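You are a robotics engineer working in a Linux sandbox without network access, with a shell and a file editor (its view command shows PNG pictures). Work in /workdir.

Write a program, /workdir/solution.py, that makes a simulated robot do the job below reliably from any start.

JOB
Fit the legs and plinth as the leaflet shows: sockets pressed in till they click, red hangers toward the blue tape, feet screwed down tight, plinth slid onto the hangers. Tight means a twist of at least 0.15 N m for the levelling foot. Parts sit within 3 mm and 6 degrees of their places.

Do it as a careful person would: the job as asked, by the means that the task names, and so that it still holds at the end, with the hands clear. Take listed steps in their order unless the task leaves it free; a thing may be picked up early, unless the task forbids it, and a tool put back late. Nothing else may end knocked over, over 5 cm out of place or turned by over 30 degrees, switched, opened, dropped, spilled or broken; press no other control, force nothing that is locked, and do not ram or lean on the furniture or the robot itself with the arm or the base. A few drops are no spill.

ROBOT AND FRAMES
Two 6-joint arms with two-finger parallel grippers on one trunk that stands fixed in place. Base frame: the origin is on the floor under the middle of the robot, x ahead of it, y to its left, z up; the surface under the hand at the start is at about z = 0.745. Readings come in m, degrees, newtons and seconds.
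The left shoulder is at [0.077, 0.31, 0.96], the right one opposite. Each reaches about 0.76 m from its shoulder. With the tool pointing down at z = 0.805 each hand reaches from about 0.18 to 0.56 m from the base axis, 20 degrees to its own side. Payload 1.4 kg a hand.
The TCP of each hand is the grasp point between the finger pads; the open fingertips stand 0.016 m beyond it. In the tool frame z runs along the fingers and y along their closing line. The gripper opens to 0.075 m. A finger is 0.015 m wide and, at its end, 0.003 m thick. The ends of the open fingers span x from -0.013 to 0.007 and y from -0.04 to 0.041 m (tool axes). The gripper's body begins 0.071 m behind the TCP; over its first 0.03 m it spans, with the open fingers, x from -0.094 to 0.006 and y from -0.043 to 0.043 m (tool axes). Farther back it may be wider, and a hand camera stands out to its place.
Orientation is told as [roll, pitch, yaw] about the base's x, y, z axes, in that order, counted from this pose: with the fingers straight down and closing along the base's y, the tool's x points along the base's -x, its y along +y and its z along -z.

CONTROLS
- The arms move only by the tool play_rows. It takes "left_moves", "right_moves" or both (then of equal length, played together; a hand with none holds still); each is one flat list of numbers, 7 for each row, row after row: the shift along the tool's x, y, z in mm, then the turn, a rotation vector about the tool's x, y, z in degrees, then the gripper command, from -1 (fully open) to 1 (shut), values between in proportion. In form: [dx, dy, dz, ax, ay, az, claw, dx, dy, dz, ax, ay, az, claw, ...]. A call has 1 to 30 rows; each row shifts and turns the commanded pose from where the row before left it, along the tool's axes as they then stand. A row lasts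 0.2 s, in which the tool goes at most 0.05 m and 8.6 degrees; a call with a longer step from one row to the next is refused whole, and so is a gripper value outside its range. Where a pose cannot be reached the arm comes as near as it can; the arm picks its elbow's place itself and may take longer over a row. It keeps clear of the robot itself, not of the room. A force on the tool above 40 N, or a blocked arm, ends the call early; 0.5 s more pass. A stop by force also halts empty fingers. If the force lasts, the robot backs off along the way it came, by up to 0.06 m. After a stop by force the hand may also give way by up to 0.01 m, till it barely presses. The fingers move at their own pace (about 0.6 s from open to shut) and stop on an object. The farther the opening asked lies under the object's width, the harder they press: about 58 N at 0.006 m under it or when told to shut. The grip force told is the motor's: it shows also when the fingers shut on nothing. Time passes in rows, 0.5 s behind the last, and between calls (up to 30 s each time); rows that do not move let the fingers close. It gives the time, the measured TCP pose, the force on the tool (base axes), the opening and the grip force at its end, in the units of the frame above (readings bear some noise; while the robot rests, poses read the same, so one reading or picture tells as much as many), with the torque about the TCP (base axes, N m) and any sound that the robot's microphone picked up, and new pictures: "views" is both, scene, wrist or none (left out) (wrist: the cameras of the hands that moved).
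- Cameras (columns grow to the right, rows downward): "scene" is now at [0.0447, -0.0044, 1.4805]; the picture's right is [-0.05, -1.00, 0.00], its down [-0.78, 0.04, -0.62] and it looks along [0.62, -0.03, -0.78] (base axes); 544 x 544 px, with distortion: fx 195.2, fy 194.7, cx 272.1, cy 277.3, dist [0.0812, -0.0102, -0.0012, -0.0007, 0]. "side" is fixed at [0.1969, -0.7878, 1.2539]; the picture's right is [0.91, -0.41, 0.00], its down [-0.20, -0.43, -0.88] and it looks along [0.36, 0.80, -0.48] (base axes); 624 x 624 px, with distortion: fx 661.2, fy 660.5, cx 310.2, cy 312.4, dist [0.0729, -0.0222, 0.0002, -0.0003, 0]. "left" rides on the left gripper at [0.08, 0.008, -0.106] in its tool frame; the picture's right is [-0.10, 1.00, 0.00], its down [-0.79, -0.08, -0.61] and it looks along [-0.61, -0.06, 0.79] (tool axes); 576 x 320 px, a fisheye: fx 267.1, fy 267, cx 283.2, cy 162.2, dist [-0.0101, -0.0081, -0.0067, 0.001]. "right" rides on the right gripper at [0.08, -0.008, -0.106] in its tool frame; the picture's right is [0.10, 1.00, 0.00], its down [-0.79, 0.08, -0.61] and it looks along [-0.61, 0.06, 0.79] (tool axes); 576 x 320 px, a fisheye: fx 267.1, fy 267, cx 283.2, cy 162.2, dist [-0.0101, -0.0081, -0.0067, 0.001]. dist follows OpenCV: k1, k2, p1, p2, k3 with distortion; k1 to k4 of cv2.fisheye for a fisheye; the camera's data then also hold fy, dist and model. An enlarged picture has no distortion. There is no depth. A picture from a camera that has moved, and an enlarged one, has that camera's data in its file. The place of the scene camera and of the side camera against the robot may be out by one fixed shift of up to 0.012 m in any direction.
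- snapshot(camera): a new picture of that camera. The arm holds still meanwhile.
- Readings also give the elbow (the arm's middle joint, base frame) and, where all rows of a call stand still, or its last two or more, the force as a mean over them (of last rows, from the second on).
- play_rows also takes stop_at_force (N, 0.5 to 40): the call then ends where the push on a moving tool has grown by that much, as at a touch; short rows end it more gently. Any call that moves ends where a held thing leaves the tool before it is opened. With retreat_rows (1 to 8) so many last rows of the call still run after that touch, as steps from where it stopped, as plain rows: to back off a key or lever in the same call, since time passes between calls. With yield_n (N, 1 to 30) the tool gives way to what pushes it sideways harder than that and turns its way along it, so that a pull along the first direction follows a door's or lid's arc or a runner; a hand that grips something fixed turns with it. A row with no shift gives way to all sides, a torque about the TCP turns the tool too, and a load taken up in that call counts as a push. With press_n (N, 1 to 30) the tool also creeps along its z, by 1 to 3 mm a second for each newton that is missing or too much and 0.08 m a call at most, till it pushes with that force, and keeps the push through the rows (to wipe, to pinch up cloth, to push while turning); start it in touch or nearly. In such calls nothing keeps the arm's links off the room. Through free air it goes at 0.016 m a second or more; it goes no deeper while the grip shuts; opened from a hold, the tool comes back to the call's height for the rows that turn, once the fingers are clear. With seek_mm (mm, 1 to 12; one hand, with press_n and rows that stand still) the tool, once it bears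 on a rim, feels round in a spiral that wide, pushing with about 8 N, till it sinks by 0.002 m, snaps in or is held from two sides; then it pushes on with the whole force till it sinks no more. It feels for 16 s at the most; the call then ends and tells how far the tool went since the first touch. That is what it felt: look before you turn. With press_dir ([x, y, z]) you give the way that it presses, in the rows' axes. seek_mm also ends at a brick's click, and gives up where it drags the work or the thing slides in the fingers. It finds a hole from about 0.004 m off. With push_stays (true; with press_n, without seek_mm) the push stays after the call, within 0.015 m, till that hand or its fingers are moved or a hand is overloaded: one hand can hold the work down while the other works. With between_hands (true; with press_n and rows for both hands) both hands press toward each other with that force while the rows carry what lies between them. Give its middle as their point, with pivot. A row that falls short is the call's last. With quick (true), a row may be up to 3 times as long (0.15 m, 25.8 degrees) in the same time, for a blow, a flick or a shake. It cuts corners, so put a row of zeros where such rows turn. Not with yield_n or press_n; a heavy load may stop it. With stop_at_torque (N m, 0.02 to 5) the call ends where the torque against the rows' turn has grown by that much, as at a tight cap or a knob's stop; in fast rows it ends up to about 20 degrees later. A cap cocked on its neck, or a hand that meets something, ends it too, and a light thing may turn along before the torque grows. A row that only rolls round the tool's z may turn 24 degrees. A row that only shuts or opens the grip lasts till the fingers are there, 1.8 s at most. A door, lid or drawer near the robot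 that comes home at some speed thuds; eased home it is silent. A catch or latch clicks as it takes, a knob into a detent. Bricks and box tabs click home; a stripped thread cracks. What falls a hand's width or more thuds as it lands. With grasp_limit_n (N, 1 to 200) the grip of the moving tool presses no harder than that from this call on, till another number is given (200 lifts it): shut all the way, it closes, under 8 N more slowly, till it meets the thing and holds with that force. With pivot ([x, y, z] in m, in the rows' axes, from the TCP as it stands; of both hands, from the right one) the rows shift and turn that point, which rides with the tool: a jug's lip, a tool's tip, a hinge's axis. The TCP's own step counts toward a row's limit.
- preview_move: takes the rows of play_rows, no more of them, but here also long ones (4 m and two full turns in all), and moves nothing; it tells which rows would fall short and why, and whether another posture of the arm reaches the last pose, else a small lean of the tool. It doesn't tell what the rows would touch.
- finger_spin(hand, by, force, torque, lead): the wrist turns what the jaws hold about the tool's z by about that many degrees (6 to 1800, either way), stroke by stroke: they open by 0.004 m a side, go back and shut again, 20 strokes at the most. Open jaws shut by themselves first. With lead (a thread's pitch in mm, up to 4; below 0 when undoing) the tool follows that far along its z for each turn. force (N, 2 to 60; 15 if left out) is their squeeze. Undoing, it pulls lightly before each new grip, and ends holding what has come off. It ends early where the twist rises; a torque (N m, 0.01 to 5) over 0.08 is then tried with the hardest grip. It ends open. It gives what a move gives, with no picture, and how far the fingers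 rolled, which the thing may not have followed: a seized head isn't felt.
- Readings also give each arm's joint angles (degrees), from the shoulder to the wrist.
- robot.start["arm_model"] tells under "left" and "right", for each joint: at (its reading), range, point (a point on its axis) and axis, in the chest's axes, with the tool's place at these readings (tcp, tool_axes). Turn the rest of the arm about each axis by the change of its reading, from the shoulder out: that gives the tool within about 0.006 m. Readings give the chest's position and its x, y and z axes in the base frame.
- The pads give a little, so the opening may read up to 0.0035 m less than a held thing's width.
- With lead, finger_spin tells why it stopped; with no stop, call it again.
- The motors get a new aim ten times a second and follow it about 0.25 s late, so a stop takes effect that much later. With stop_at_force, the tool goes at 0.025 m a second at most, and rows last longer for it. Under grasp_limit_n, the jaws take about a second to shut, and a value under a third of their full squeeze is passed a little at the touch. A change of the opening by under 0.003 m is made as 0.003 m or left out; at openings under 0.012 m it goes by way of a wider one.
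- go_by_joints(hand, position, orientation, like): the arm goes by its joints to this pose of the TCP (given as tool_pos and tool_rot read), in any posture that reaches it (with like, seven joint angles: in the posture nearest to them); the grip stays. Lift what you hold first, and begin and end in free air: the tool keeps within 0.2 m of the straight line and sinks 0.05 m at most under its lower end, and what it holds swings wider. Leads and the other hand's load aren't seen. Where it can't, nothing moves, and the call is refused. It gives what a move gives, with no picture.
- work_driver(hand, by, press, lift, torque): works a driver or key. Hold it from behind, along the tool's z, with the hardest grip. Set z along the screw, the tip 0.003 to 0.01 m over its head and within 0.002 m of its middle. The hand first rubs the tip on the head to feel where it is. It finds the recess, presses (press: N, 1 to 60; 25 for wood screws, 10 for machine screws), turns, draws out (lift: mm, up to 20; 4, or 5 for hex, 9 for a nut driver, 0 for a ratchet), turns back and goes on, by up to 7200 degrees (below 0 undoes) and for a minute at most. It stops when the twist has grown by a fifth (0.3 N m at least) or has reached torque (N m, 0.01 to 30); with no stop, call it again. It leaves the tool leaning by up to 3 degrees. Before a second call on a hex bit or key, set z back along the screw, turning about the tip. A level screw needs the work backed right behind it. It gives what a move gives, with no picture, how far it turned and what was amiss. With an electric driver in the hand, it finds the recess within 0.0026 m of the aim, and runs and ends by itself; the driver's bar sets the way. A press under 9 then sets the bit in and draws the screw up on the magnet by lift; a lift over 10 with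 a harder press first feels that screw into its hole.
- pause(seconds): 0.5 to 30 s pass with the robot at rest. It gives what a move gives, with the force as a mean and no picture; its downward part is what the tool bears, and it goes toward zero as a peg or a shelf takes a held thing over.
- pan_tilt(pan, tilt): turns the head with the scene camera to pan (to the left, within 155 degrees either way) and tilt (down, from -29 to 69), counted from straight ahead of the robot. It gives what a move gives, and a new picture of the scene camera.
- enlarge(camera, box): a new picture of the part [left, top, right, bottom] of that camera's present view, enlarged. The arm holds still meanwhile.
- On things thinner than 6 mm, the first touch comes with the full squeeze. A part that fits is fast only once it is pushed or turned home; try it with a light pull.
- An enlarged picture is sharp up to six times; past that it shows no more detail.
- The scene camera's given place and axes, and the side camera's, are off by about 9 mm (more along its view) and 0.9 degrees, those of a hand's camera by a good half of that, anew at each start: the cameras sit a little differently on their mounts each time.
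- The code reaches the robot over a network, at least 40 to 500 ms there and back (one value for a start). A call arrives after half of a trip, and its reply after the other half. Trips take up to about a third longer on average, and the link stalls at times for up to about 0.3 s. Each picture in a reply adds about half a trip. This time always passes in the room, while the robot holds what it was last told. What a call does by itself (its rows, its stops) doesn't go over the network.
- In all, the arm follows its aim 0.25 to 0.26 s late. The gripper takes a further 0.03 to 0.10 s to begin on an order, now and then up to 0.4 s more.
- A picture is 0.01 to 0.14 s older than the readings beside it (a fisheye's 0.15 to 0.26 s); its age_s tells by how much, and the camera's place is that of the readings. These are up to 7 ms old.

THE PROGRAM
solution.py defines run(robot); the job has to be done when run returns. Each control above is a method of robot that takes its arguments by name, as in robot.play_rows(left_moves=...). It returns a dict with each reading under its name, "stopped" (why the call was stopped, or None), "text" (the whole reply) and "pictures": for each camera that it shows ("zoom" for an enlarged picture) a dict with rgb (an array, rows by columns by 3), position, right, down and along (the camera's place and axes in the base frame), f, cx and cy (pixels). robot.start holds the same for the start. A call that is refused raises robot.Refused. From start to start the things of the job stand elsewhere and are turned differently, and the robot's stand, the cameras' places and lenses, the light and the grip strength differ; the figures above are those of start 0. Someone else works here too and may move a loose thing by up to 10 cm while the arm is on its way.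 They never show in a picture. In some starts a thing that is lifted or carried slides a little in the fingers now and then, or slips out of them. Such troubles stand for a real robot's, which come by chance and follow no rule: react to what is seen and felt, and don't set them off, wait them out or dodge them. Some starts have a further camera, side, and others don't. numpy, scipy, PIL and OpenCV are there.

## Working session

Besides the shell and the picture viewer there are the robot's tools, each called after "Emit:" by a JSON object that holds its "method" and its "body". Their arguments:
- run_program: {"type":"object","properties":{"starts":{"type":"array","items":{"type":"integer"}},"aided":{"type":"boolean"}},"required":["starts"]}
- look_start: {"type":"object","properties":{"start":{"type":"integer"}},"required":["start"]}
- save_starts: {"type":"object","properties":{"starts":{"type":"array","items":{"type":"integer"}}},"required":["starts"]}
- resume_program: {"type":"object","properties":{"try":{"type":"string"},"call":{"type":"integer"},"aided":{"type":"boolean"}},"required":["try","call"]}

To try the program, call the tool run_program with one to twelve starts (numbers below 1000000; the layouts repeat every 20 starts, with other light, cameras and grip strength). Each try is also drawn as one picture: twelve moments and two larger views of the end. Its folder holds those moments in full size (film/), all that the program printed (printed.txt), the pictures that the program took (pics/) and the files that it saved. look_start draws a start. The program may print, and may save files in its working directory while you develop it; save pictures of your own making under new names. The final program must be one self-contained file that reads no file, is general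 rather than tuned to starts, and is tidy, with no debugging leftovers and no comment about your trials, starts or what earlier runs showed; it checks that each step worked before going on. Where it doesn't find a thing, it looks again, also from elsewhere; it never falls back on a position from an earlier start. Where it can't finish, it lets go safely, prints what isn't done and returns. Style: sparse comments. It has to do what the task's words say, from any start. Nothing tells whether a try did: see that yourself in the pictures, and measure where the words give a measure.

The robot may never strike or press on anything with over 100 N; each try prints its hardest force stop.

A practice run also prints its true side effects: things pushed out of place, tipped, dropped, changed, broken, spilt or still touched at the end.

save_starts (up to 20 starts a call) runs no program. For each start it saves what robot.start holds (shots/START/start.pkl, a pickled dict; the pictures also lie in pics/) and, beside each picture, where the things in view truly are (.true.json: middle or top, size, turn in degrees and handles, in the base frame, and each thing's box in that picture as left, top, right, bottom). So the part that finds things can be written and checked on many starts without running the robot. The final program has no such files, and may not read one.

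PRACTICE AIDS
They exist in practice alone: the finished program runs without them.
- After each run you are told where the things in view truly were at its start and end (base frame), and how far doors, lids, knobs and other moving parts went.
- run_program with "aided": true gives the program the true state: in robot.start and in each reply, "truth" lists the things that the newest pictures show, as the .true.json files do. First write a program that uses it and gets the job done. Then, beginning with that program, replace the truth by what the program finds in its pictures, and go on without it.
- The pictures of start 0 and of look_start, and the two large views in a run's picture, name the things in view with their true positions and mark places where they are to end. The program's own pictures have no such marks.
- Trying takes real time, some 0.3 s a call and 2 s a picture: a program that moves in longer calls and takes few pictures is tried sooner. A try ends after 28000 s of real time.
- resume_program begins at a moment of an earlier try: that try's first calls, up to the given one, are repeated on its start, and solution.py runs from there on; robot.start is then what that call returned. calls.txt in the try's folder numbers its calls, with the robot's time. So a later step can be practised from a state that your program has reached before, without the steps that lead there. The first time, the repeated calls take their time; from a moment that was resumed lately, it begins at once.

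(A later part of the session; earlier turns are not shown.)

```bash
cd /workdir; cat src/a_geom.py src/b_shapes.py src/c_vision.py
```

```text
"""Fits sockets, posts, hangers, feet and the plinth to an upturned unit floor."""
import itertools
import math

import cv2
import numpy as np
from scipy.optimize import least_squares
from scipy.spatial import ConvexHull
from scipy.spatial.transform import Rotation

MM = 0.001
UP = np.array([0.0, 0.0, 1.0])
TABLE_Z, TRAY_Z, BOARD_Z = 0.745, 0.754, 0.774


class Trouble(Exception):
    """A step did not work."""


# ---------------------------------------------------------------- poses

def unit(v):
    v = np.asarray(v, float)
    return v / np.maximum(np.linalg.norm(v, axis=-1, keepdims=True), 1e-12)


def size(v):
    return float(np.linalg.norm(v))


def turn(vector):
    return cv2.Rodrigues(np.asarray(vector, float))[0]


def turn_of(R):
    return Rotation.from_matrix(R[:3, :3]).as_rotvec()


def pose(R=None, p=(0, 0, 0)):
    T = np.eye(4)
    if R is not None:
        T[:3, :3] = R[:3, :3]
    T[:3, 3] = p
    return T


def shift(x=0.0, y=0.0, z=0.0):
    return pose(None, (x, y, z))


def rot(axis, degrees):
    c, s = math.cos(math.radians(degrees)), math.sin(math.radians(degrees))
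    i, j = {"x": (1, 2), "y": (2, 0), "z": (0, 1)}[axis]
    T = np.eye(4)
    T[i, i], T[i, j], T[j, i], T[j, j] = c, -s, s, c
    return T


def inv(T):
    return pose(T[:3, :3].T, -T[:3, :3].T @ T[:3, 3])


def apply(T, P):
    return np.asarray(P, float) @ T[:3, :3].T + T[:3, 3]


def moved(T, v):
    return pose(T, T[:3, 3] + v)


def raised(T, dz):
    return moved(T, UP * dz)


def nudged(T, x):
    """T shifted by x[:3] and turned about its own origin by x[3:], in the outer axes."""
    return pose(turn(x[3:]) @ T[:3, :3], T[:3, 3] + x[:3])


def offset(A, B):
    """The nudge that takes A to B."""
    return np.r_[B[:3, 3] - A[:3, 3], turn_of(B[:3, :3] @ A[:3, :3].T)]


def angle(a, b):
    return math.degrees(math.acos(np.clip(unit(a) @ unit(b), -1, 1)))


def yaw_of(T):
    return math.degrees(math.atan2(T[1, 0] - T[0, 1], T[0, 0] + T[1, 1]))


def wrap(degrees, period=360):
    return (degrees + period / 2) % period - period / 2


def level(T):
    return pose(rot("z", yaw_of(T)), T[:3, 3])


# ---------------------------------------------------------------- shapes (given in mm)

def rect(x0, x1, y0, y1):
    return np.array([[x0, y0], [x1, y0], [x1, y1], [x0, y1]], float)


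def square(side):
    return rect(-side / 2, side / 2, -side / 2, side / 2)


def circle(radius, x=0.0, y=0.0, n=32):
    a = np.arange(n) * 2 * math.pi / n
    return np.c_[x + radius * np.cos(a), y + radius * np.sin(a)]


class Shape:
    """Edge samples to look for in pictures, and convex solids that hide them."""

    def __init__(self, step):
        self.step, self.rows, self.solids, self.boxes = step, [], [], []

    def edge(self, a, b, n1, n2, bevel=0.0, smooth=False):
        a, b = np.array(a, float), np.array(b, float)
        n = max(1, round(size(b - a) / self.step))
        for t in (np.arange(n) + 0.5) / n:
            self.rows.append(np.r_[(a + t * (b - a)) * MM, unit(b - a), n1, n2, bevel * MM, smooth])

    def outline(self, poly, z, up=None, bevel=0.0):
        """The rim of a prism's end face, or with no `up` a line drawn on a top face."""
        for a, b in zip(poly, np.roll(poly, -1, 0)):
            side = unit([b[1] - a[1], a[0] - b[0], 0])
            self.edge([*a, z], [*b, z], UP * (up or 1), side if up else UP, bevel)

    def prism(self, poly, z0, z1, bevel=0.0, ends=(True, True)):
        """Counter-clockwise for an outer wall, clockwise for a hole."""
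        for wanted, z, up in zip(ends, (z0, z1), (-1, 1)):
            if wanted:
                self.outline(poly, z, up, bevel)
        for a, b, c in zip(np.roll(poly, 1, 0), poly, np.roll(poly, -1, 0)):
            n1, n2 = unit([b[1] - a[1], a[0] - b[0], 0]), unit([c[1] - b[1], b[0] - c[0], 0])
            smooth, convex = n1 @ n2 > 0.7, np.cross(n1, n2)[2] > 0
            self.edge([*b, z0 + bevel], [*b, z1 - bevel], n1, n2, bevel * (convex and not smooth), smooth)

    def solid(self, poly, z0, z1):
        side = unit((np.roll(poly, -1, 0) - poly) @ [[0, -1], [1, 0]])
        planes = np.c_[side, np.zeros(len(poly)), (side * poly).sum(1) * MM]
        self.solids.append(np.r_[planes, [[0, 0, 1, z1 * MM], [0, 0, -1, -z0 * MM]]])
        self.boxes.append(np.r_[np.c_[poly, np.full(len(poly), z0)], np.c_[poly, np.full(len(poly), z1)]] * MM)

    def block(self, poly, z0, z1, bevel=0.0, ends=(True, True)):
        self.prism(poly, z0, z1, bevel, ends)
        self.solid(poly[::max(1, len(poly) // 16)], z0, z1)

    def walls(self, outer, inner, z0, z1):
        o, i = outer / 2, inner / 2
        for r in ((-o, o, i, o), (-o, o, -o, -i), (i, o, -o, o), (-o, -i, -o, o)):
            self.solid(rect(*r), z0, z1)

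    def add(self, other, T):
        rows = np.array(other.rows)
        for i in (0, 3, 6, 9):
            rows[:, i:i + 3] = rows[:, i:i + 3] @ T[:3, :3].T + (T[:3, 3] if i == 0 else 0)
        self.rows += list(rows)
        for planes, corners in zip(other.solids, other.boxes):
            normals = planes[:, :3] @ T[:3, :3].T
            self.solids.append(np.c_[normals, planes[:, 3] + normals @ T[:3, 3]])
            self.boxes.append(apply(T, corners))

    def done(self):
        rows = np.array(self.rows)
        self.points, self.tangents, self.n1, self.n2 = (rows[:, i:i + 3] for i in (0, 3, 6, 9))
        self.bevel, self.smooth = rows[:, 12:13], rows[:, 13] > 0
        if self.boxes:
            self.corners = np.concatenate(self.boxes)
            self.middle = (self.corners.min(0) + self.corners.max(0)) / 2
        return self


def socket_shape(flange=3.9, top=25.8, outer=34.5, inner=26.5, peg=4.0, bevel=1.35):
    s = Shape(2.5)
    s.block(square(50), 0, flange, bevel)
    s.prism(square(outer), flange, top, bevel, (False, True))
    s.outline(square(outer), flange)
    s.prism(square(inner)[::-1], flange, top, bevel, (False, True))
    s.walls(outer, inner, flange, top)
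    for x, y in square(34):
        s.prism(circle(peg, x, y, 12), -7, 0, 0, (False, False))
        s.solid(circle(peg - 0.5, x, y, 6), -10, 0)
    return s.done()


def post_shape(ring=10.8, bore=8.25, bevel=1.7):
    s = Shape(2.5)
    s.block(square(26), 0, 78, bevel)
    s.outline(circle(ring, n=24), 78)
    s.outline(circle(bore, n=24), 78)
    return s.done()


def hanger_shape(outer=34.9, inner=26.6, neck=4.2, back=29.5, front=32.8, wing=13.8, high=16.0, bevel=1.1):
    s, o = Shape(2.5), outer / 2
    half = [(o, -o), (o, o), (neck, o), (neck, back), (wing, back), (wing, front)]
    s.prism(np.array(half + [(-x, y) for x, y in half[::-1]]), 0, high, bevel)
    s.prism(square(inner)[::-1], 0, high, bevel)
    s.walls(outer, inner, 0, high)
    s.solid(rect(-neck, neck, o - 2, back + 2), 0, high)
    s.solid(rect(-wing, wing, back, front), 0, high)
    return s.done()


def foot_shape(radius=21.2, under=14.0, top=28.8, ring=17.0, pad=12.0, stem=7.5, bevel=2.2):
    s = Shape(2.5)
    s.block(circle(radius, n=48), under, top, bevel)
    s.outline(circle(ring), top)
    s.outline(circle(pad, n=24), top)
    s.block(circle(stem, n=16), 0, under, 0, (True, False))
    return s.done()


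def plinth_shape(length=268.0, thick=16.0, high=88.0, apart=85.0, half=17.75, inner=15.25, gap=6.1, deep=8.3, slot=5.8,
                 low=22.3, top=50.0):
    s = Shape(4)
    s.block(rect(-length / 2, length / 2, 0, thick), 0, high)
    s.step = 2
    for x, side in itertools.product((apart, -apart), (1, -1)):
        hook = np.array([(half, 0), (inner, 0), (inner, -slot), (gap, -slot), (gap, -deep), (half, -deep)])
        s.prism((hook * [side, 1] + [x, 0])[::side], low, top)
        s.solid(rect(*sorted((x + side * gap, x + side * half)), -deep, -slot), low, top)
        s.solid(rect(*sorted((x + side * inner, x + side * half)), -deep, 2), low, top)
    return s.done()


def finger_shape(width):
    """The outline of both fingers as the hand's own camera sees it, in the tool's axes."""
    s, ahead = Shape(1.5), np.array([1.0, 0, 0])
    back = [(7, 3.05, 14.5), (7.1, 7.55, -11.1), (7.3, 23.65, -50)]
    pad = [(7, 0, 16), (-3.85, 0, 16), (-17.6, 0, 0), (-29.7, 0, -19.8)]
    for side, outline in itertools.product((1, -1), (back, pad)):
        corners = [(x, side * (width / MM / 2 + y), z) for x, y, z in outline]
        for a, b in zip(corners, corners[1:]):
            s.edge(a, b, ahead, ahead)
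    return s.done()


def hull(points):
    planes = np.unique(ConvexHull(np.array(points) * MM).equations.round(6), axis=0)
    return planes * [1, 1, 1, -1]


# Slices through a finger: z, how far it reaches toward -x, and its thickness.
FINGER = [(16, -4, 3), (0, -18, 5.5), (-11, -27, 7.6), (-33, -49, 17), (-50, -90, 24), (-62, -97, 24)]


def hand_solids(width):
    half = width / MM / 2
    solids = [hull([(x, side * (half + y), z) for z, far, thick in piece for x in (7.2, far) for y in (0, thick)])
              for side in (1, -1) for piece in (FINGER[:3], FINGER[2:4], FINGER[3:])]
    return solids + [hull(list(itertools.product((-94, 9), (-50, 50), (-54, -90))))]


def hand_balls(hand, closed, opened):
    """Rows of centre and radius: balls that cover the hand between two openings, in the tool's axes."""
    z, far, thick = np.array(FINGER[::-1]).T
    balls = []
    for height in (16, 10, 2, -8, -19, -30, -41, -51, -60):
        end, back = np.interp(height, z, far), np.interp(height, z, thick)
        for x in np.linspace(7, end, 2 + int((7 - end) / 13)):
            out = max(3, back * min(1, 1.25 - (7 - x) / (7 - end) * 0.75))
            balls += [(x, side * y, height, 0) for side in (1, -1) for y in (closed / MM / 2 + 1.5, opened / MM / 2 + out)]
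    balls += [(x, y, -76, 15) for x in (-84, -58, -32, -4) for y in (-35, -12, 12, 35)]
    balls += [(-44, 0, height, 35) for height in (-105, -135)]
    balls += [(x, 0, -123, 12) for x in (0, 20, 40, 60)]
    aside = 8 if hand == "left" else -8
    balls += [(x, aside + y, height, 4) for x, height in ((71, -113), (104, -118), (89, -99), (85, -132)) for y in (-12, 12)]
    balls += [(87, aside, -116, 15), (-84, 0, -96, 20), (-44, 0, -180, 60)]
    return np.array(balls) * MM


SEATS = np.array([[85, 51.3], [-85, 51.3], [85, -75.2], [-85, -75.2]])
HOLES = np.array([seat + corner for seat in SEATS for corner in square(34)])


def board_shape(holes=HOLES, hole=4.3, tape=109.2, bevel=0.3):
    s = Shape(6)
    s.outline(rect(-134, 134, -120, 120), 0, 1, bevel)
    s.solid(rect(-134, 134, -120, 120), -18, 0)
    s.edge([-134, tape, 0], [134, tape, 0], UP, UP)
    for x, y in holes:
        s.outline(circle(hole / math.cos(math.pi / 12), x, y, 12), 0)
    return s.done()


def tray_shape():
    s = Shape(6)
    s.block(rect(-152, 152, -417, 417), -9, 0, 0, (False, True))
    for xs, ys, dx, dy, high in (((7, 92), (212, 307), 24, 7.8, 12), ((22.5, 101), (-200, -279.5), 15.7, 15.7, 13.5),
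                                 ((-27.5, 32), (-368, -397), 14.5, 6, 14)):
        for x, y in itertools.product(xs, ys):
            s.block(rect(x - dx, x + dx, y - dy, y + dy), 0, high, 0, (False, True))
    return s.done()


def leaflet_shape():
    """Its origin is the middle of its lower edge, and x runs up the sheet."""
    s = Shape(8)
    s.block(rect(0, 300, -210, 210), -4, 0, 0, (False, True))
    return s.done()
# ---------------------------------------------------------------- fitting shapes to pictures

def camera_pose(pic):
    R = Rotation.from_matrix(np.c_[pic["right"], pic["down"], pic["along"]]).as_matrix()
    return pose(R, pic["position"])


def pixels(pic, C):
    """Where points given in the camera's axes lie in one of its plain, distorted pictures."""
    k = pic["dist"]
    if pic["model"] == "fisheye":
        r = np.maximum(np.hypot(C[:, 0], C[:, 1]), 1e-9)
        t = np.minimum(np.arctan2(r, C[:, 2]), 1.3)
        xy = C[:, :2] * (t * (1 + k[0] * t**2 + k[1] * t**4 + k[2] * t**6 + k[3] * t**8) / r)[:, None]
    else:
        xy = C[:, :2] / C[:, 2:]
        r2 = np.minimum((xy**2).sum(1, keepdims=True), 4)
        xy = xy * (1 + k[0] * r2 + k[1] * r2**2)
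    return xy * [pic["f"], pic["fy"]] + [pic["cx"], pic["cy"]]


def sample(image, u):
    flat = u.reshape(len(u), -1, 2).astype(np.float32)
    out = cv2.remap(image, flat[..., 0], flat[..., 1], cv2.INTER_LINEAR, borderMode=cv2.BORDER_REPLICATE)
    return out.reshape(u.shape[:-1] + image.shape[2:])


class View:
    """An enlarged (pinhole) picture and its camera's pose."""

    def __init__(self, pic, T):
        self.T, self.f, self.centre = T, pic["f"], np.array([pic["cx"], pic["cy"]])
        self.rgb = np.asarray(pic["rgb"], np.float32)
        self.tone = np.log(cv2.GaussianBlur(self.rgb, (0, 0), 0.9) + 30)
        self.limit = np.array(self.rgb.shape[1::-1]) - 1
        self.edges = {}

    def project(self, P):
        C = apply(inv(self.T), P)
        return C[..., :2] / np.maximum(C[..., 2:], 1e-3) * self.f + self.centre

    def rays(self, u):
        xy = (np.asarray(u, float) - self.centre) / self.f
        return np.concatenate([xy, np.ones_like(xy[..., :1])], -1) @ self.T[:3, :3].T

    def on_plane(self, u, z):
        d = self.rays(u)
        return self.T[:3, 3] + d * (z - self.T[2, 3]) / d[..., 2:]

    def inside(self, u, margin=3):
        return ((u > margin) & (u < self.limit - margin)).all(-1)

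    def edge_maps(self, blur):
        """Edge strength from 0 to 1 in eight directions."""
        if blur not in self.edges:
            gx, gy = (cv2.Sobel(self.tone, -1, i, 1 - i, scale=0.125) for i in (1, 0))
            xx, xy, yy = (cv2.GaussianBlur((a * b).mean(2), (0, 0), 0.8) for a, b in ((gx, gx), (gx, gy), (gy, gy)))
            maps = []
            for a in np.arange(8) * math.pi / 8:
                c, s = math.cos(2 * a), math.sin(2 * a)
                along = np.maximum((xx - yy) * c + 2 * xy * s - 0.6 * (xx + yy), 0) / 0.4
                maps.append(cv2.GaussianBlur(along / (xx + yy + 0.02**2), (0, 0), blur))
            self.edges[blur] = np.array(maps)
        return self.edges[blur]


def hidden(P, eye, solids, grow):
    """Which of the points P lie behind one of the convex solids."""
    out = np.zeros(len(P), bool)
    for planes in solids:
        start = P @ planes[:, :3].T - planes[:, 3] - grow
        rate = (eye - P) @ planes[:, :3].T
        t = -start / np.where(np.abs(rate) < 1e-12, 1e-12, rate)
        enter = np.where(rate < 0, t, 0).max(1)
        out |= np.maximum(enter, 0) < np.where(rate >= 0, t, 1).min(1)
    return out


def covered(P, camera, blockers):
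    out = np.zeros(len(P), bool)
    for solids, T, grow in blockers:
        back = inv(T)
        out |= hidden(apply(back, P), apply(back, camera[:3, 3]), solids, grow)
    return out


def seen_edges(shape, T, view, blockers=()):
    """The visible edge samples: points (shape's axes), pixels and picture normals."""
    eye = apply(inv(T), view.T[:3, 3])
    sight = unit(eye - shape.points)
    f1, f2 = (shape.n1 * sight).sum(1) > 0, (shape.n2 * sight).sum(1) > 0
    keep = np.where(shape.smooth, f1 ^ f2, f1 | f2)
    corner = (shape.n1 + shape.n2)[keep]
    out = unit(np.cross(shape.tangents[keep], sight[keep]))
    out *= np.sign((out * corner).sum(1, keepdims=True))
    out = np.where((f1 & f2)[keep, None], unit(corner), out)
    P, D = shape.points[keep] + shape.bevel[keep] * (out - corner), shape.tangents[keep]
    W = apply(T, P)
    u = view.project(W)
    keep = view.inside(u) & ~hidden(P, eye, shape.solids, -0.55 * MM) & ~covered(W, view.T, blockers)
    d = unit(view.project(apply(T, P[keep] + D[keep] * 1e-4)) - u[keep])
    return P[keep], u[keep], d[:, ::-1] * [1, -1]


def find_edges(view, u, normal, reach):
    """Offsets along the normals to the likeliest edges, and how clear these are."""
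    s = np.arange(-reach - 1.5, reach + 1.6, 0.5)
    along = normal[:, None, None, ::-1] * [1, -1] * np.array([-1.5, 0, 1.5])[:, None]
    profile = sample(view.tone, u[:, None, None] + normal[:, None, None] * s[:, None, None] + along).mean(2)
    g = np.sqrt(((profile[:, 2:] - profile[:, :-2])**2).mean(2))
    low, mid, high = g[:, :-2], g[:, 1:-1], g[:, 2:]
    s = s[2:-2]
    clear = mid**2 / (mid**2 + 0.015**2) * ((mid >= low) & (mid > high))
    best = (clear * mid**0.3 * np.exp(-(s / reach)**2)).argmax(1)
    low, mid, high, clear = (a[np.arange(len(u)), best] for a in (low, mid, high, clear))
    return s[best] + 0.25 * np.clip((high - low) / np.maximum(2 * mid - low - high, 1e-9), -1, 1), clear


def slide(shape, T, view, blockers, reach, blur=1.5):
    """Best shift of the shape across the picture within reach (pixels): score and pose."""
    P, u, normal = seen_edges(shape, T, view, blockers)
    if len(P) < 12:
        return 0.0, T
    pick = slice(None, None, max(1, len(P) // 150))
    maps, step = view.edge_maps(blur), max(1, int(blur))
    way = np.round(np.arctan2(normal[pick, 1], normal[pick, 0]) / math.pi * 8).astype(int) % 8
    s = np.arange(-int(reach / step), int(reach / step) + 1) * step
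    x, y = (np.clip(np.round(u[pick, i, None] + s).astype(int), 0, view.limit[i]) for i in (0, 1))
    score = maps[way[:, None, None], y[:, :, None], x[:, None, :]].mean(0)
    score *= 1 - 0.15 * (s[:, None]**2 + s**2) / reach**2
    j, i = np.unravel_index(score.argmax(), score.shape)
    depth = apply(inv(view.T) @ T, P.mean(0))[2]
    return float(score[j, i]), moved(T, view.T[:3, :2] @ [s[i], s[j]] * depth / view.f)


class Fit:
    """A fitted pose, the share of its visible edges that the pictures bear out, and their number."""

    def __init__(self, T, support=0.0, count=0):
        self.T, self.support, self.count = T, support, count
        self.merit = count * (support - 0.5)

    def good(self, support=0.55, count=25):
        return self.support >= support and self.count >= count


def spread(mm, degrees, frame=None, T=None):
    """Prior weights of a pose T from its scatter along and about the room's axes, or those of a frame."""
    weights = np.diag(1 / np.r_[np.broadcast_to(mm, 3) * MM, np.radians(np.broadcast_to(degrees, 3))]**2)
    if frame is None:
        return weights
    R, J = frame[:3, :3].T, np.zeros((6, 6))
    J[:3, :3] = J[3:, 3:] = R
    J[:3, 3:] = R @ np.cross(np.eye(3), frame[:3, 3] - T[:3, 3]).T
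    return J.T @ weights @ J


def fit(shape, T, views, prior, blockers=(), anchor=None, reaches=(6, 4, 3, 2, 2)):
    """Draws the shape's edges onto those in the views; the prior ties it to the anchor pose."""
    anchor = T if anchor is None else anchor
    result = Fit(T)
    for reach in reaches:
        marks = []
        for view in views:
            P, u, normal = seen_edges(shape, T, view, blockers)
            if len(P):
                gap, clear = find_edges(view, u, normal, reach)
                marks.append((view, P, u + normal * gap[:, None], normal, clear))
        if not marks:
            return Fit(T)
        for _ in range(3):
            H, b, hits = prior.copy(), prior @ offset(T, anchor), []
            for view, P, goal, normal, clear in marks:
                W = apply(T, P)
                C = apply(inv(view.T), W)
                miss = ((goal - view.project(W)) * normal).sum(1)
                g = np.c_[normal, -(normal * C[:, :2]).sum(1) / C[:, 2]] * view.f / C[:, 2:] @ view.T[:3, :3].T
                J = np.c_[g, np.cross(W - T[:3, 3], g)]
                w = clear / (1 + (miss / (0.35 * reach))**2)**2
                H += J.T @ (J * w[:, None])
                b += J.T @ (miss * w)
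                hits.append(np.minimum(1, 1.5 * clear) * (np.abs(miss) < 1 + 0.25 * MM * view.f / C[:, 2]))
            T = nudged(T, np.linalg.solve(H, b))
        hits = np.concatenate(hits)
        result = Fit(T, float(hits.mean()), len(hits))
    return result


def search(shape, guesses, views, prior, blockers=(), reach=12 * MM, keep=3):
    """The best fit from several rough poses, each of which may be off by `reach` across the picture."""
    view = views[0]
    scale = view.f / size(guesses[0][:3, 3] - view.T[:3, 3])
    blur = 1.5 if reach * scale < 40 else 3.0
    slid = sorted((slide(shape, T, view, blockers, reach * scale, blur) for T in guesses), key=lambda s: -s[0])
    fits = [fit(shape, T, views, prior, blockers, reaches=(9, 6, 4, 3, 2, 2)) for _, T in slid[:keep]]
    return max(fits, key=lambda f: f.merit)


def hunt(shape, T, view, prior, blockers=(), keep=5):
    """The best fit within the prior round T: rough poses are bred on ever finer edge maps, and the best few refined."""
    P, u, normal = seen_edges(shape, T, view, blockers)
    if len(P) < 12:
        return Fit(T)
    pick, dice = slice(None, None, 1 + len(P) // 130), np.random.default_rng(0)
    arms, u, normal = P[pick] @ T[:3, :3].T, u[pick], normal[pick]
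    way = np.round(np.arctan2(normal[:, 1], normal[:, 0]) / math.pi * 8).astype(int) % 8

    def seen(X):
        return view.project(T[:3, 3] + X[:, None, :3] + arms @ Rotation.from_rotvec(X[:, 3:]).inv().as_matrix())

    def drawn(weights, n):
        return dice.standard_normal((n, 6)) @ np.linalg.cholesky(np.linalg.inv(weights)).T

    J = ((seen(np.eye(6) * 1e-5) - u) * normal).sum(2) / 1e-5
    motion = J @ J.T / len(u)
    scatter = math.sqrt(np.trace(motion @ np.linalg.inv(prior)))
    X = drawn(prior, 2000)
    for blur in [b for b in (9.0, 5.0, 3.0, 1.5) if b < max(4, scatter / 2)]:
        for _ in range(3):
            x, y = np.moveaxis(np.clip(np.round(seen(X)), 0, view.limit).astype(int), 2, 0)
            score = view.edge_maps(blur)[way, y, x].mean(1) * (1 - 0.006 * ((X @ prior) * X).sum(1))
            ranked, best = X[np.argsort(-score)[:400]], []
            while len(ranked) and len(best) < 30:
                best.append(ranked[0])
                ranked = ranked[(((ranked - best[-1]) @ motion) * (ranked - best[-1])).sum(1) > (0.6 * blur)**2]
            best = np.array(best)
            X = np.r_[best, best[dice.integers(len(best), size=900)] + drawn(4 * prior + motion * 6 / blur**2, 900)]
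    fits = [fit(shape, nudged(T, x), [view], prior, blockers, T, (4, 3, 2, 2)) for x in best[:keep]]
    return max(fits + [fit(shape, T, [view], prior, blockers)], key=lambda f: f.merit)


def enlarged(robot, camera, lens, T, points, least):
    """An enlarged view round the given points, from a camera at pose T."""
    u = pixels(lens, apply(inv(T), points))
    limit = np.array(lens["rgb"].shape[1::-1])
    half = np.minimum(np.maximum(np.ptp(u, axis=0), least), limit) / 2
    middle = np.clip((u.min(0) + u.max(0)) / 2, half, limit - half)
    box = [int(b) for b in (*(middle - half), *(middle + half))]
    return View(robot.enlarge(camera=camera, box=box)["pictures"]["zoom"], T)


def around(points, margin):
    return (np.reshape(points, (-1, 1, 3)) + np.r_[np.eye(3), -np.eye(3)] * margin).reshape(-1, 3)
```

```bash
cd /workdir; cat src/d_arm.py src/e_kinds.py
```

```text
# ---------------------------------------------------------------- the arms

SIDE = {"left": 1, "right": -1}
DOWN = np.diag([-1.0, 1, -1, 1])
UPPER_ARM, FOREARM, WRIST_LINK, WRIST_TO_TCP = 0.264, (0.245, 0.06), 0.074, (0.044, 0, 0.1663)
JOINT_LOW, JOINT_HIGH = np.array([-140, -88, 24, -88, -88, -118]), np.array([140, 118, 170, 88, 88, 118])
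STIFFNESS = np.array([80, 80, 80, 9.5, 9.5, 9.5])
# Joint offsets and sag (degrees), base shift (mm), tool shift (mm) and tool turn (degrees).
ERROR_SPREAD = np.array([2, 0.7, 0.7, 2.5, 2.5, 3] + [0.01, 0.2, 0.3, 0.7, 0.7, 0.7] + [12, 12, 3] + [1] * 3 + [0.4] * 3)


def pointing(p, yaw=0.0, lean=0.0, cant=0.0):
    """A tool pose that points down, leaning its tip forward by `lean` and leftward by `cant`."""
    return pose(rot("z", yaw) @ rot("y", -lean) @ rot("x", cant) @ DOWN, p)


def links(hand, q):
    """The frames of the six joints, and the tool's."""
    steps = (shift(0.06, 0.3 * SIDE[hand], 0.96) @ rot("z", q[0]), shift(0.02) @ rot("y", q[1]),
             shift(z=UPPER_ARM) @ rot("y", q[2] - 90), shift(FOREARM[0], 0, FOREARM[1]) @ rot("y", q[3] - 90),
             shift(z=-WRIST_LINK) @ rot("x", q[4]), DOWN @ rot("z", q[5]), shift(*WRIST_TO_TCP))
    return list(itertools.accumulate(steps, np.matmul))


def joints(hand, T):
    """Joint angles for one tool pose or a stack of them; beyond reach the elbow is straight."""
    x, y, z, p = (T[..., :3, i] for i in range(4))
    w = p - T[..., :3, :3] @ WRIST_TO_TCP - [0.06, 0.3 * SIDE[hand], 0.96]
    azimuth = np.arctan2(w[..., 1], w[..., 0])
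    c, s = np.cos(azimuth), np.sin(azimuth)
    across = [v[..., 1] * c - v[..., 0] * s for v in (x, y, z)]
    lean = np.arctan2(z[..., 0] * c + z[..., 1] * s, -z[..., 2])
    out = np.hypot(w[..., 0], w[..., 1]) - 0.02 - WRIST_LINK * np.sin(lean)
    up = w[..., 2] + WRIST_LINK * np.cos(lean)
    a, b, d = UPPER_ARM, math.hypot(*FOREARM), np.hypot(out, up)
    shoulder = np.arctan2(out, up) - np.arccos(np.clip((a * a + d * d - b * b) / (2 * a * d), -1, 1))
    elbow = math.atan2(FOREARM[1], FOREARM[0]) + np.arccos(np.clip((d * d - a * a - b * b) / (2 * a * b), -1, 1))
    return np.degrees(np.stack([azimuth, shoulder, elbow, math.pi - lean - shoulder - elbow,
                                np.arcsin(np.clip(across[2], -1, 1)), np.arctan2(across[0], across[1])], -1))


def joint_axes(frames):
    return np.array([F[:3, i] for F, i in zip(frames, (2, 1, 1, 1, 0, 2))]), np.array([F[:3, 3] for F in frames[:6]])


def torques(frames, force, at, twist=(0, 0, 0)):
    """What each joint has to give for a force through a point of the tool, and a twist."""
    axes, points = joint_axes(frames)
    return (axes * (np.cross(apply(frames[6], at) - points, force) + twist)).sum(1)


def slack(q):
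    """Degrees to the nearest joint limit."""
    return np.minimum(q - JOINT_LOW, JOINT_HIGH - q).min(-1)


def line(A, B, step=30 * MM, degrees=7):
    x = offset(A, B)
    n = max(1, math.ceil(max(size(x[:3]) / step, math.degrees(size(x[3:])) / degrees)))
    return [nudged(A, x * (i + 1) / n) for i in range(n)]


def swing(hand, A, B, degrees=7.5):
    """Poses that lead from A to B by the joints, so that none is out of reach."""
    a, b = joints(hand, A), joints(hand, B)
    return [links(hand, a + (b - a) * t)[6] for t in np.linspace(0, 1, 2 + int(np.abs(b - a).max() / degrees))[1:-1]] + [B]


def opening(width):
    return float(np.clip(1 - width / 0.0375, -1, 1))


class Arm:
    """One arm. Poses are true ones in the room unless they are called read or ordered."""

    def __init__(self, robot, hand):
        self.robot, self.hand, self.claw = robot, hand, -1.0
        self.heard, self.adrift = "", False
        self.errors, self.sightings = np.zeros(len(ERROR_SPREAD)), []
        self.note(robot.start)
        self.ordered, self.lens = self.read, robot.start["pictures"][hand]
        self.mount = inv(self.read) @ camera_pose(self.lens)

    def note(self, reply):
        R = Rotation.from_euler("xyz", reply[self.hand + "_tool_rot"], degrees=True).as_matrix()
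        self.read = pose(R, reply[self.hand + "_tool_pos"]) @ DOWN
        self.width, self.reply = reply[self.hand + "_width"], reply
        self.heard += reply.get("heard") or ""
        self.force = np.array(reply.get(self.hand + "_mean force", reply[self.hand + "_ft_force"]))  #DBG

    def true(self, read, errors=None):
        e = self.errors if errors is None else errors
        q = joints(self.hand, read)
        frames = links(self.hand, q)
        lever = torques(frames, UP, (-0.04, 0, -0.11))
        bent = links(self.hand, q + e[:6] + e[6:12] * lever * 10)[6]
        return moved(nudged(read, offset(frames[6], bent)), e[12:15] * MM) @ pose(turn(np.radians(e[18:])), e[15:18] * MM)

    def aim(self, T):
        """The reading at which the tool truly is at T."""
        read = T
        for _ in range(3):
            read = nudged(read, offset(self.true(read), T))
        return read

    @property
    def pose(self):
        return self.true(self.read)

    def learn(self, seen, known):
        """Refines the errors from a thing whose pose is known and has just been seen."""
        self.sightings.append((self.read, known @ inv(seen) @ self.pose))
        scatter = np.r_[[1.2 * MM] * 3, np.radians([0.3] * 3)]

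        def misses(x):
            return np.concatenate([x] + [offset(self.true(read, x * ERROR_SPREAD), T) / scatter
                                         for read, T in self.sightings])

        best = least_squares(misses, self.errors / ERROR_SPREAD, loss="soft_l1", f_scale=2, max_nfev=12)
        self.errors = best.x * ERROR_SPREAD

    def look(self, points):
        return enlarged(self.robot, self.hand, self.lens, self.pose @ self.mount, points, 190)

    def blocker(self):
        return hand_solids(self.width), self.pose, 1 * MM

    def play(self, orders, **options):
        """Runs through ordered poses, one a row. Returns why it stopped, if it did."""
        orders, stop = [T for A, B in zip([self.ordered] + orders, orders) for T in line(A, B, 48 * MM, 8.4)], None
        for i in range(0, len(orders), 30):
            rows = []
            for T in orders[i:i + 30]:
                step, self.ordered = inv(self.ordered) @ T, T
                rows += [*step[:3, 3] / MM, *np.degrees(turn_of(step)), self.claw]
            reply = self.robot.play_rows(**{self.hand + "_moves": [float(v) for v in rows]}, **options)
            self.note(reply)
            stop = reply["stopped"] or ("out of reach" if "out of reach" in reply["text"] else None)
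            if stop:
                break
        if stop or self.adrift:
            self.rest()
        return stop

    def rest(self):
        """Orders the pose that is read: after a stop it is not known what the robot holds to."""
        self.ordered = self.read
        euler = Rotation.from_matrix((self.read @ DOWN)[:3, :3]).as_euler("xyz", degrees=True)
        try:
            self.note(self.robot.go_by_joints(hand=self.hand, position=self.read[:3, 3].tolist(), orientation=euler.tolist(),
                                              like=self.reply[self.hand + "_joint angles"]))
            self.adrift = bool(self.reply["stopped"])
        except self.robot.Refused:
            log("      ! rest refused", traceback.format_exc()[-150:])  #DBG
            self.adrift = True

    def pushing(self, order, force, at=(0, 0, 0), twist=(0, 0, 0)):
        """The order under which the soft joints, held at `order`, give just this force and twist."""
        q = joints(self.hand, order)
        return links(self.hand, q + np.degrees(torques(links(self.hand, q), force, at, twist) / STIFFNESS))[6]

    def settle(self, T, tolerance=1.0 * MM, tries=3):
        """Works off what the soft joints leave between the reading and T."""
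        goal = self.aim(T)
        for _ in range(tries):
            miss = offset(self.read, goal)
            if size(miss[:3]) < tolerance and size(miss[3:]) < 12 * tolerance:
                break
            self.play(line(self.ordered, nudged(self.ordered, miss)))

    def grip(self, width, **options):
        self.claw = opening(width)
        self.play([self.ordered] * 3, **options)


# ---------------------------------------------------------------- the kinds of things

def about(T, point):
    """The turn T made about a point (mm) instead of the origin."""
    p = np.array(point) * MM
    return pose(None, p) @ T @ pose(None, -p)


class Kind:
    """bulk: boxes x0, x1, y0, y1, z0, z1, rounded upright edges (mm). rests: how it can lie, the usual way first.
    same: turns that leave it as it is."""

    def __init__(self, name, shape, bulk, number=1, colour=None, rests=(), same=(np.eye(4),)):
        self.name, self.shape, self.number, self.colour = name, shape, number, colour
        self.rests, self.same = list(rests), np.array(same)
        bulk = np.array(bulk, float) * MM
        self.boxes = [(np.mean(b[:6].reshape(3, 2), 1), np.diff(b[:6].reshape(3, 2))[:, 0] / 2 - [b[6], b[6], 0], b[6])
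                      for b in bulk]

    def lying(self, rest, step):
        """All the different ways of lying as `rest` does, at yaw steps of about `step` degrees."""
        upright = abs(rest[2, 2]) > 0.99
        period = 360 / len(self.same) if upright and self.same[-1][2, 2] > 0 else 360
        return [rot("z", yaw) @ rest for yaw in np.arange(0, period, step)]


def spun(n):
    return [rot("z", 360 * i / n) for i in range(n)]


SOCKET = Kind("socket", socket_shape(), [(-25, 25, -25, 25, -10, 3.9, 0), (-17.25, 17.25, -17.25, 17.25, 0, 25.8, 0)], 4, "grey",
              [np.eye(4), rot("y", 109.5), rot("y", 180)], spun(4))
POST = Kind("post", post_shape(), [(-13, 13, -13, 13, 0, 78, 0)], 4, "grey",
            [np.eye(4), rot("y", 90), rot("y", 180)], spun(4))
HANGER = Kind("hanger", hanger_shape(), [(-17.45, 17.45, -17.45, 17.45, 0, 16, 0), (-13.8, 13.8, 17, 32.8, 0, 16, 0)], 2, "red",
              [np.eye(4), rot("y", 90), rot("x", 90), rot("x", -90)], [np.eye(4), about(rot("y", 180), (0, 0, 8))])
FOOT = Kind("foot", foot_shape(), [(-21.2, 21.2, -21.2, 21.2, 14, 28.8, 21.2), (-7.5, 7.5, -7.5, 7.5, 0, 14, 7.5)], 4, "grey",
            [np.eye(4), rot("y", 45), rot("y", 90), rot("y", 180)], spun(24))
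PLINTH = Kind("plinth", plinth_shape(), [(-134, 134, 0, 16, 0, 88, 0), (67, 103, -8.3, 0, 22, 50, 0), (-103, -67, -8.3, 0, 22, 50, 0)],
              1, "green", [np.eye(4), rot("x", 90), rot("x", -90)])
PARTS = (SOCKET, POST, HANGER, FOOT, PLINTH)
BOARD = Kind("floor", board_shape(), [(-134, 134, -120, 120, -20, 0, 0)])
TRAY = tray_shape()
TRAY = Kind("tray", TRAY, [(*np.c_[c.min(0), c.max(0)].ravel() / MM, 0) for c in TRAY.boxes])
LEAFLET = Kind("leaflet", leaflet_shape(), [(0, 300, -210, 210, -5, 0, 0)])
TRUNK = Kind("trunk", None, [(-200, 168, -600, 600, 0, 875, 0), (-6, 138, 231, 375, 0, 1020, 72), (-6, 138, -375, -231, 0, 1020, 72)])
# How high over its seat each part first touches, and where it waits while the place is looked at.
TOUCH = {SOCKET: 10 * MM, POST: 21.9 * MM, HANGER: 56.1 * MM, FOOT: 14.8 * MM, PLINTH: 19.5 * MM}
WAITING = {kind: shift(0, 14 * MM, z + 12 * MM) if kind is PLINTH else shift(z=z + 25 * MM) for kind, z in TOUCH.items()}


def nearest_alike(kind, T, like):
    """Of the poses that are all one to the part at T, that nearest to `like`."""
    if kind is FOOT:
        axis = np.cross(like[:3, 2], T[:3, 2])
        return pose(turn(unit(axis) * math.radians(angle(like[:3, 2], T[:3, 2]))) @ like[:3, :3], T[:3, 3])
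    return max(T @ kind.same, key=lambda F: np.trace(F[:3, :3] @ like[:3, :3].T))


class Thing:
    def __init__(self, kind, T):
        self.kind, self.T, self.place = kind, T, None

    @property
    def middle(self):
        return apply(self.T, self.kind.shape.middle)

    def blocker(self, grow=0.5 * MM):
        return self.kind.shape.solids, self.T, grow


class Place:
    """Where a part belongs (T) and where it has got to (at), in the floor's axes, and what it goes onto."""

    def __init__(self, kind, seat, z, base=None):
        self.kind, self.T, self.base = kind, shift(*np.r_[seat, z] * MM), base
        self.thing, self.at, self.done, self.tries = None, self.T, False, 0

    @property
    def height(self):
        return self.at[2, 3] - self.T[2, 3]

    def fill(self, thing, height):
        self.thing, self.at, thing.place = thing, raised(self.T, max(0, height)), self

    def clear(self):
        self.thing.place = None
        self.thing, self.at, self.done = None, self.T, False


def places():
    sockets = [Place(SOCKET, seat, 0) for seat in SEATS]
    posts = [Place(POST, seat, 3.9, socket) for seat, socket in zip(SEATS, sockets)]
    hangers = [Place(HANGER, seat, 25.8, post) for seat, post in zip(SEATS[:2], posts)]
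    feet = [Place(FOOT, seat, 67.1, post) for seat, post in zip(SEATS, posts)]
    return sockets + posts + hangers + feet + [Place(PLINTH, (0, 85.35), 0)]
```

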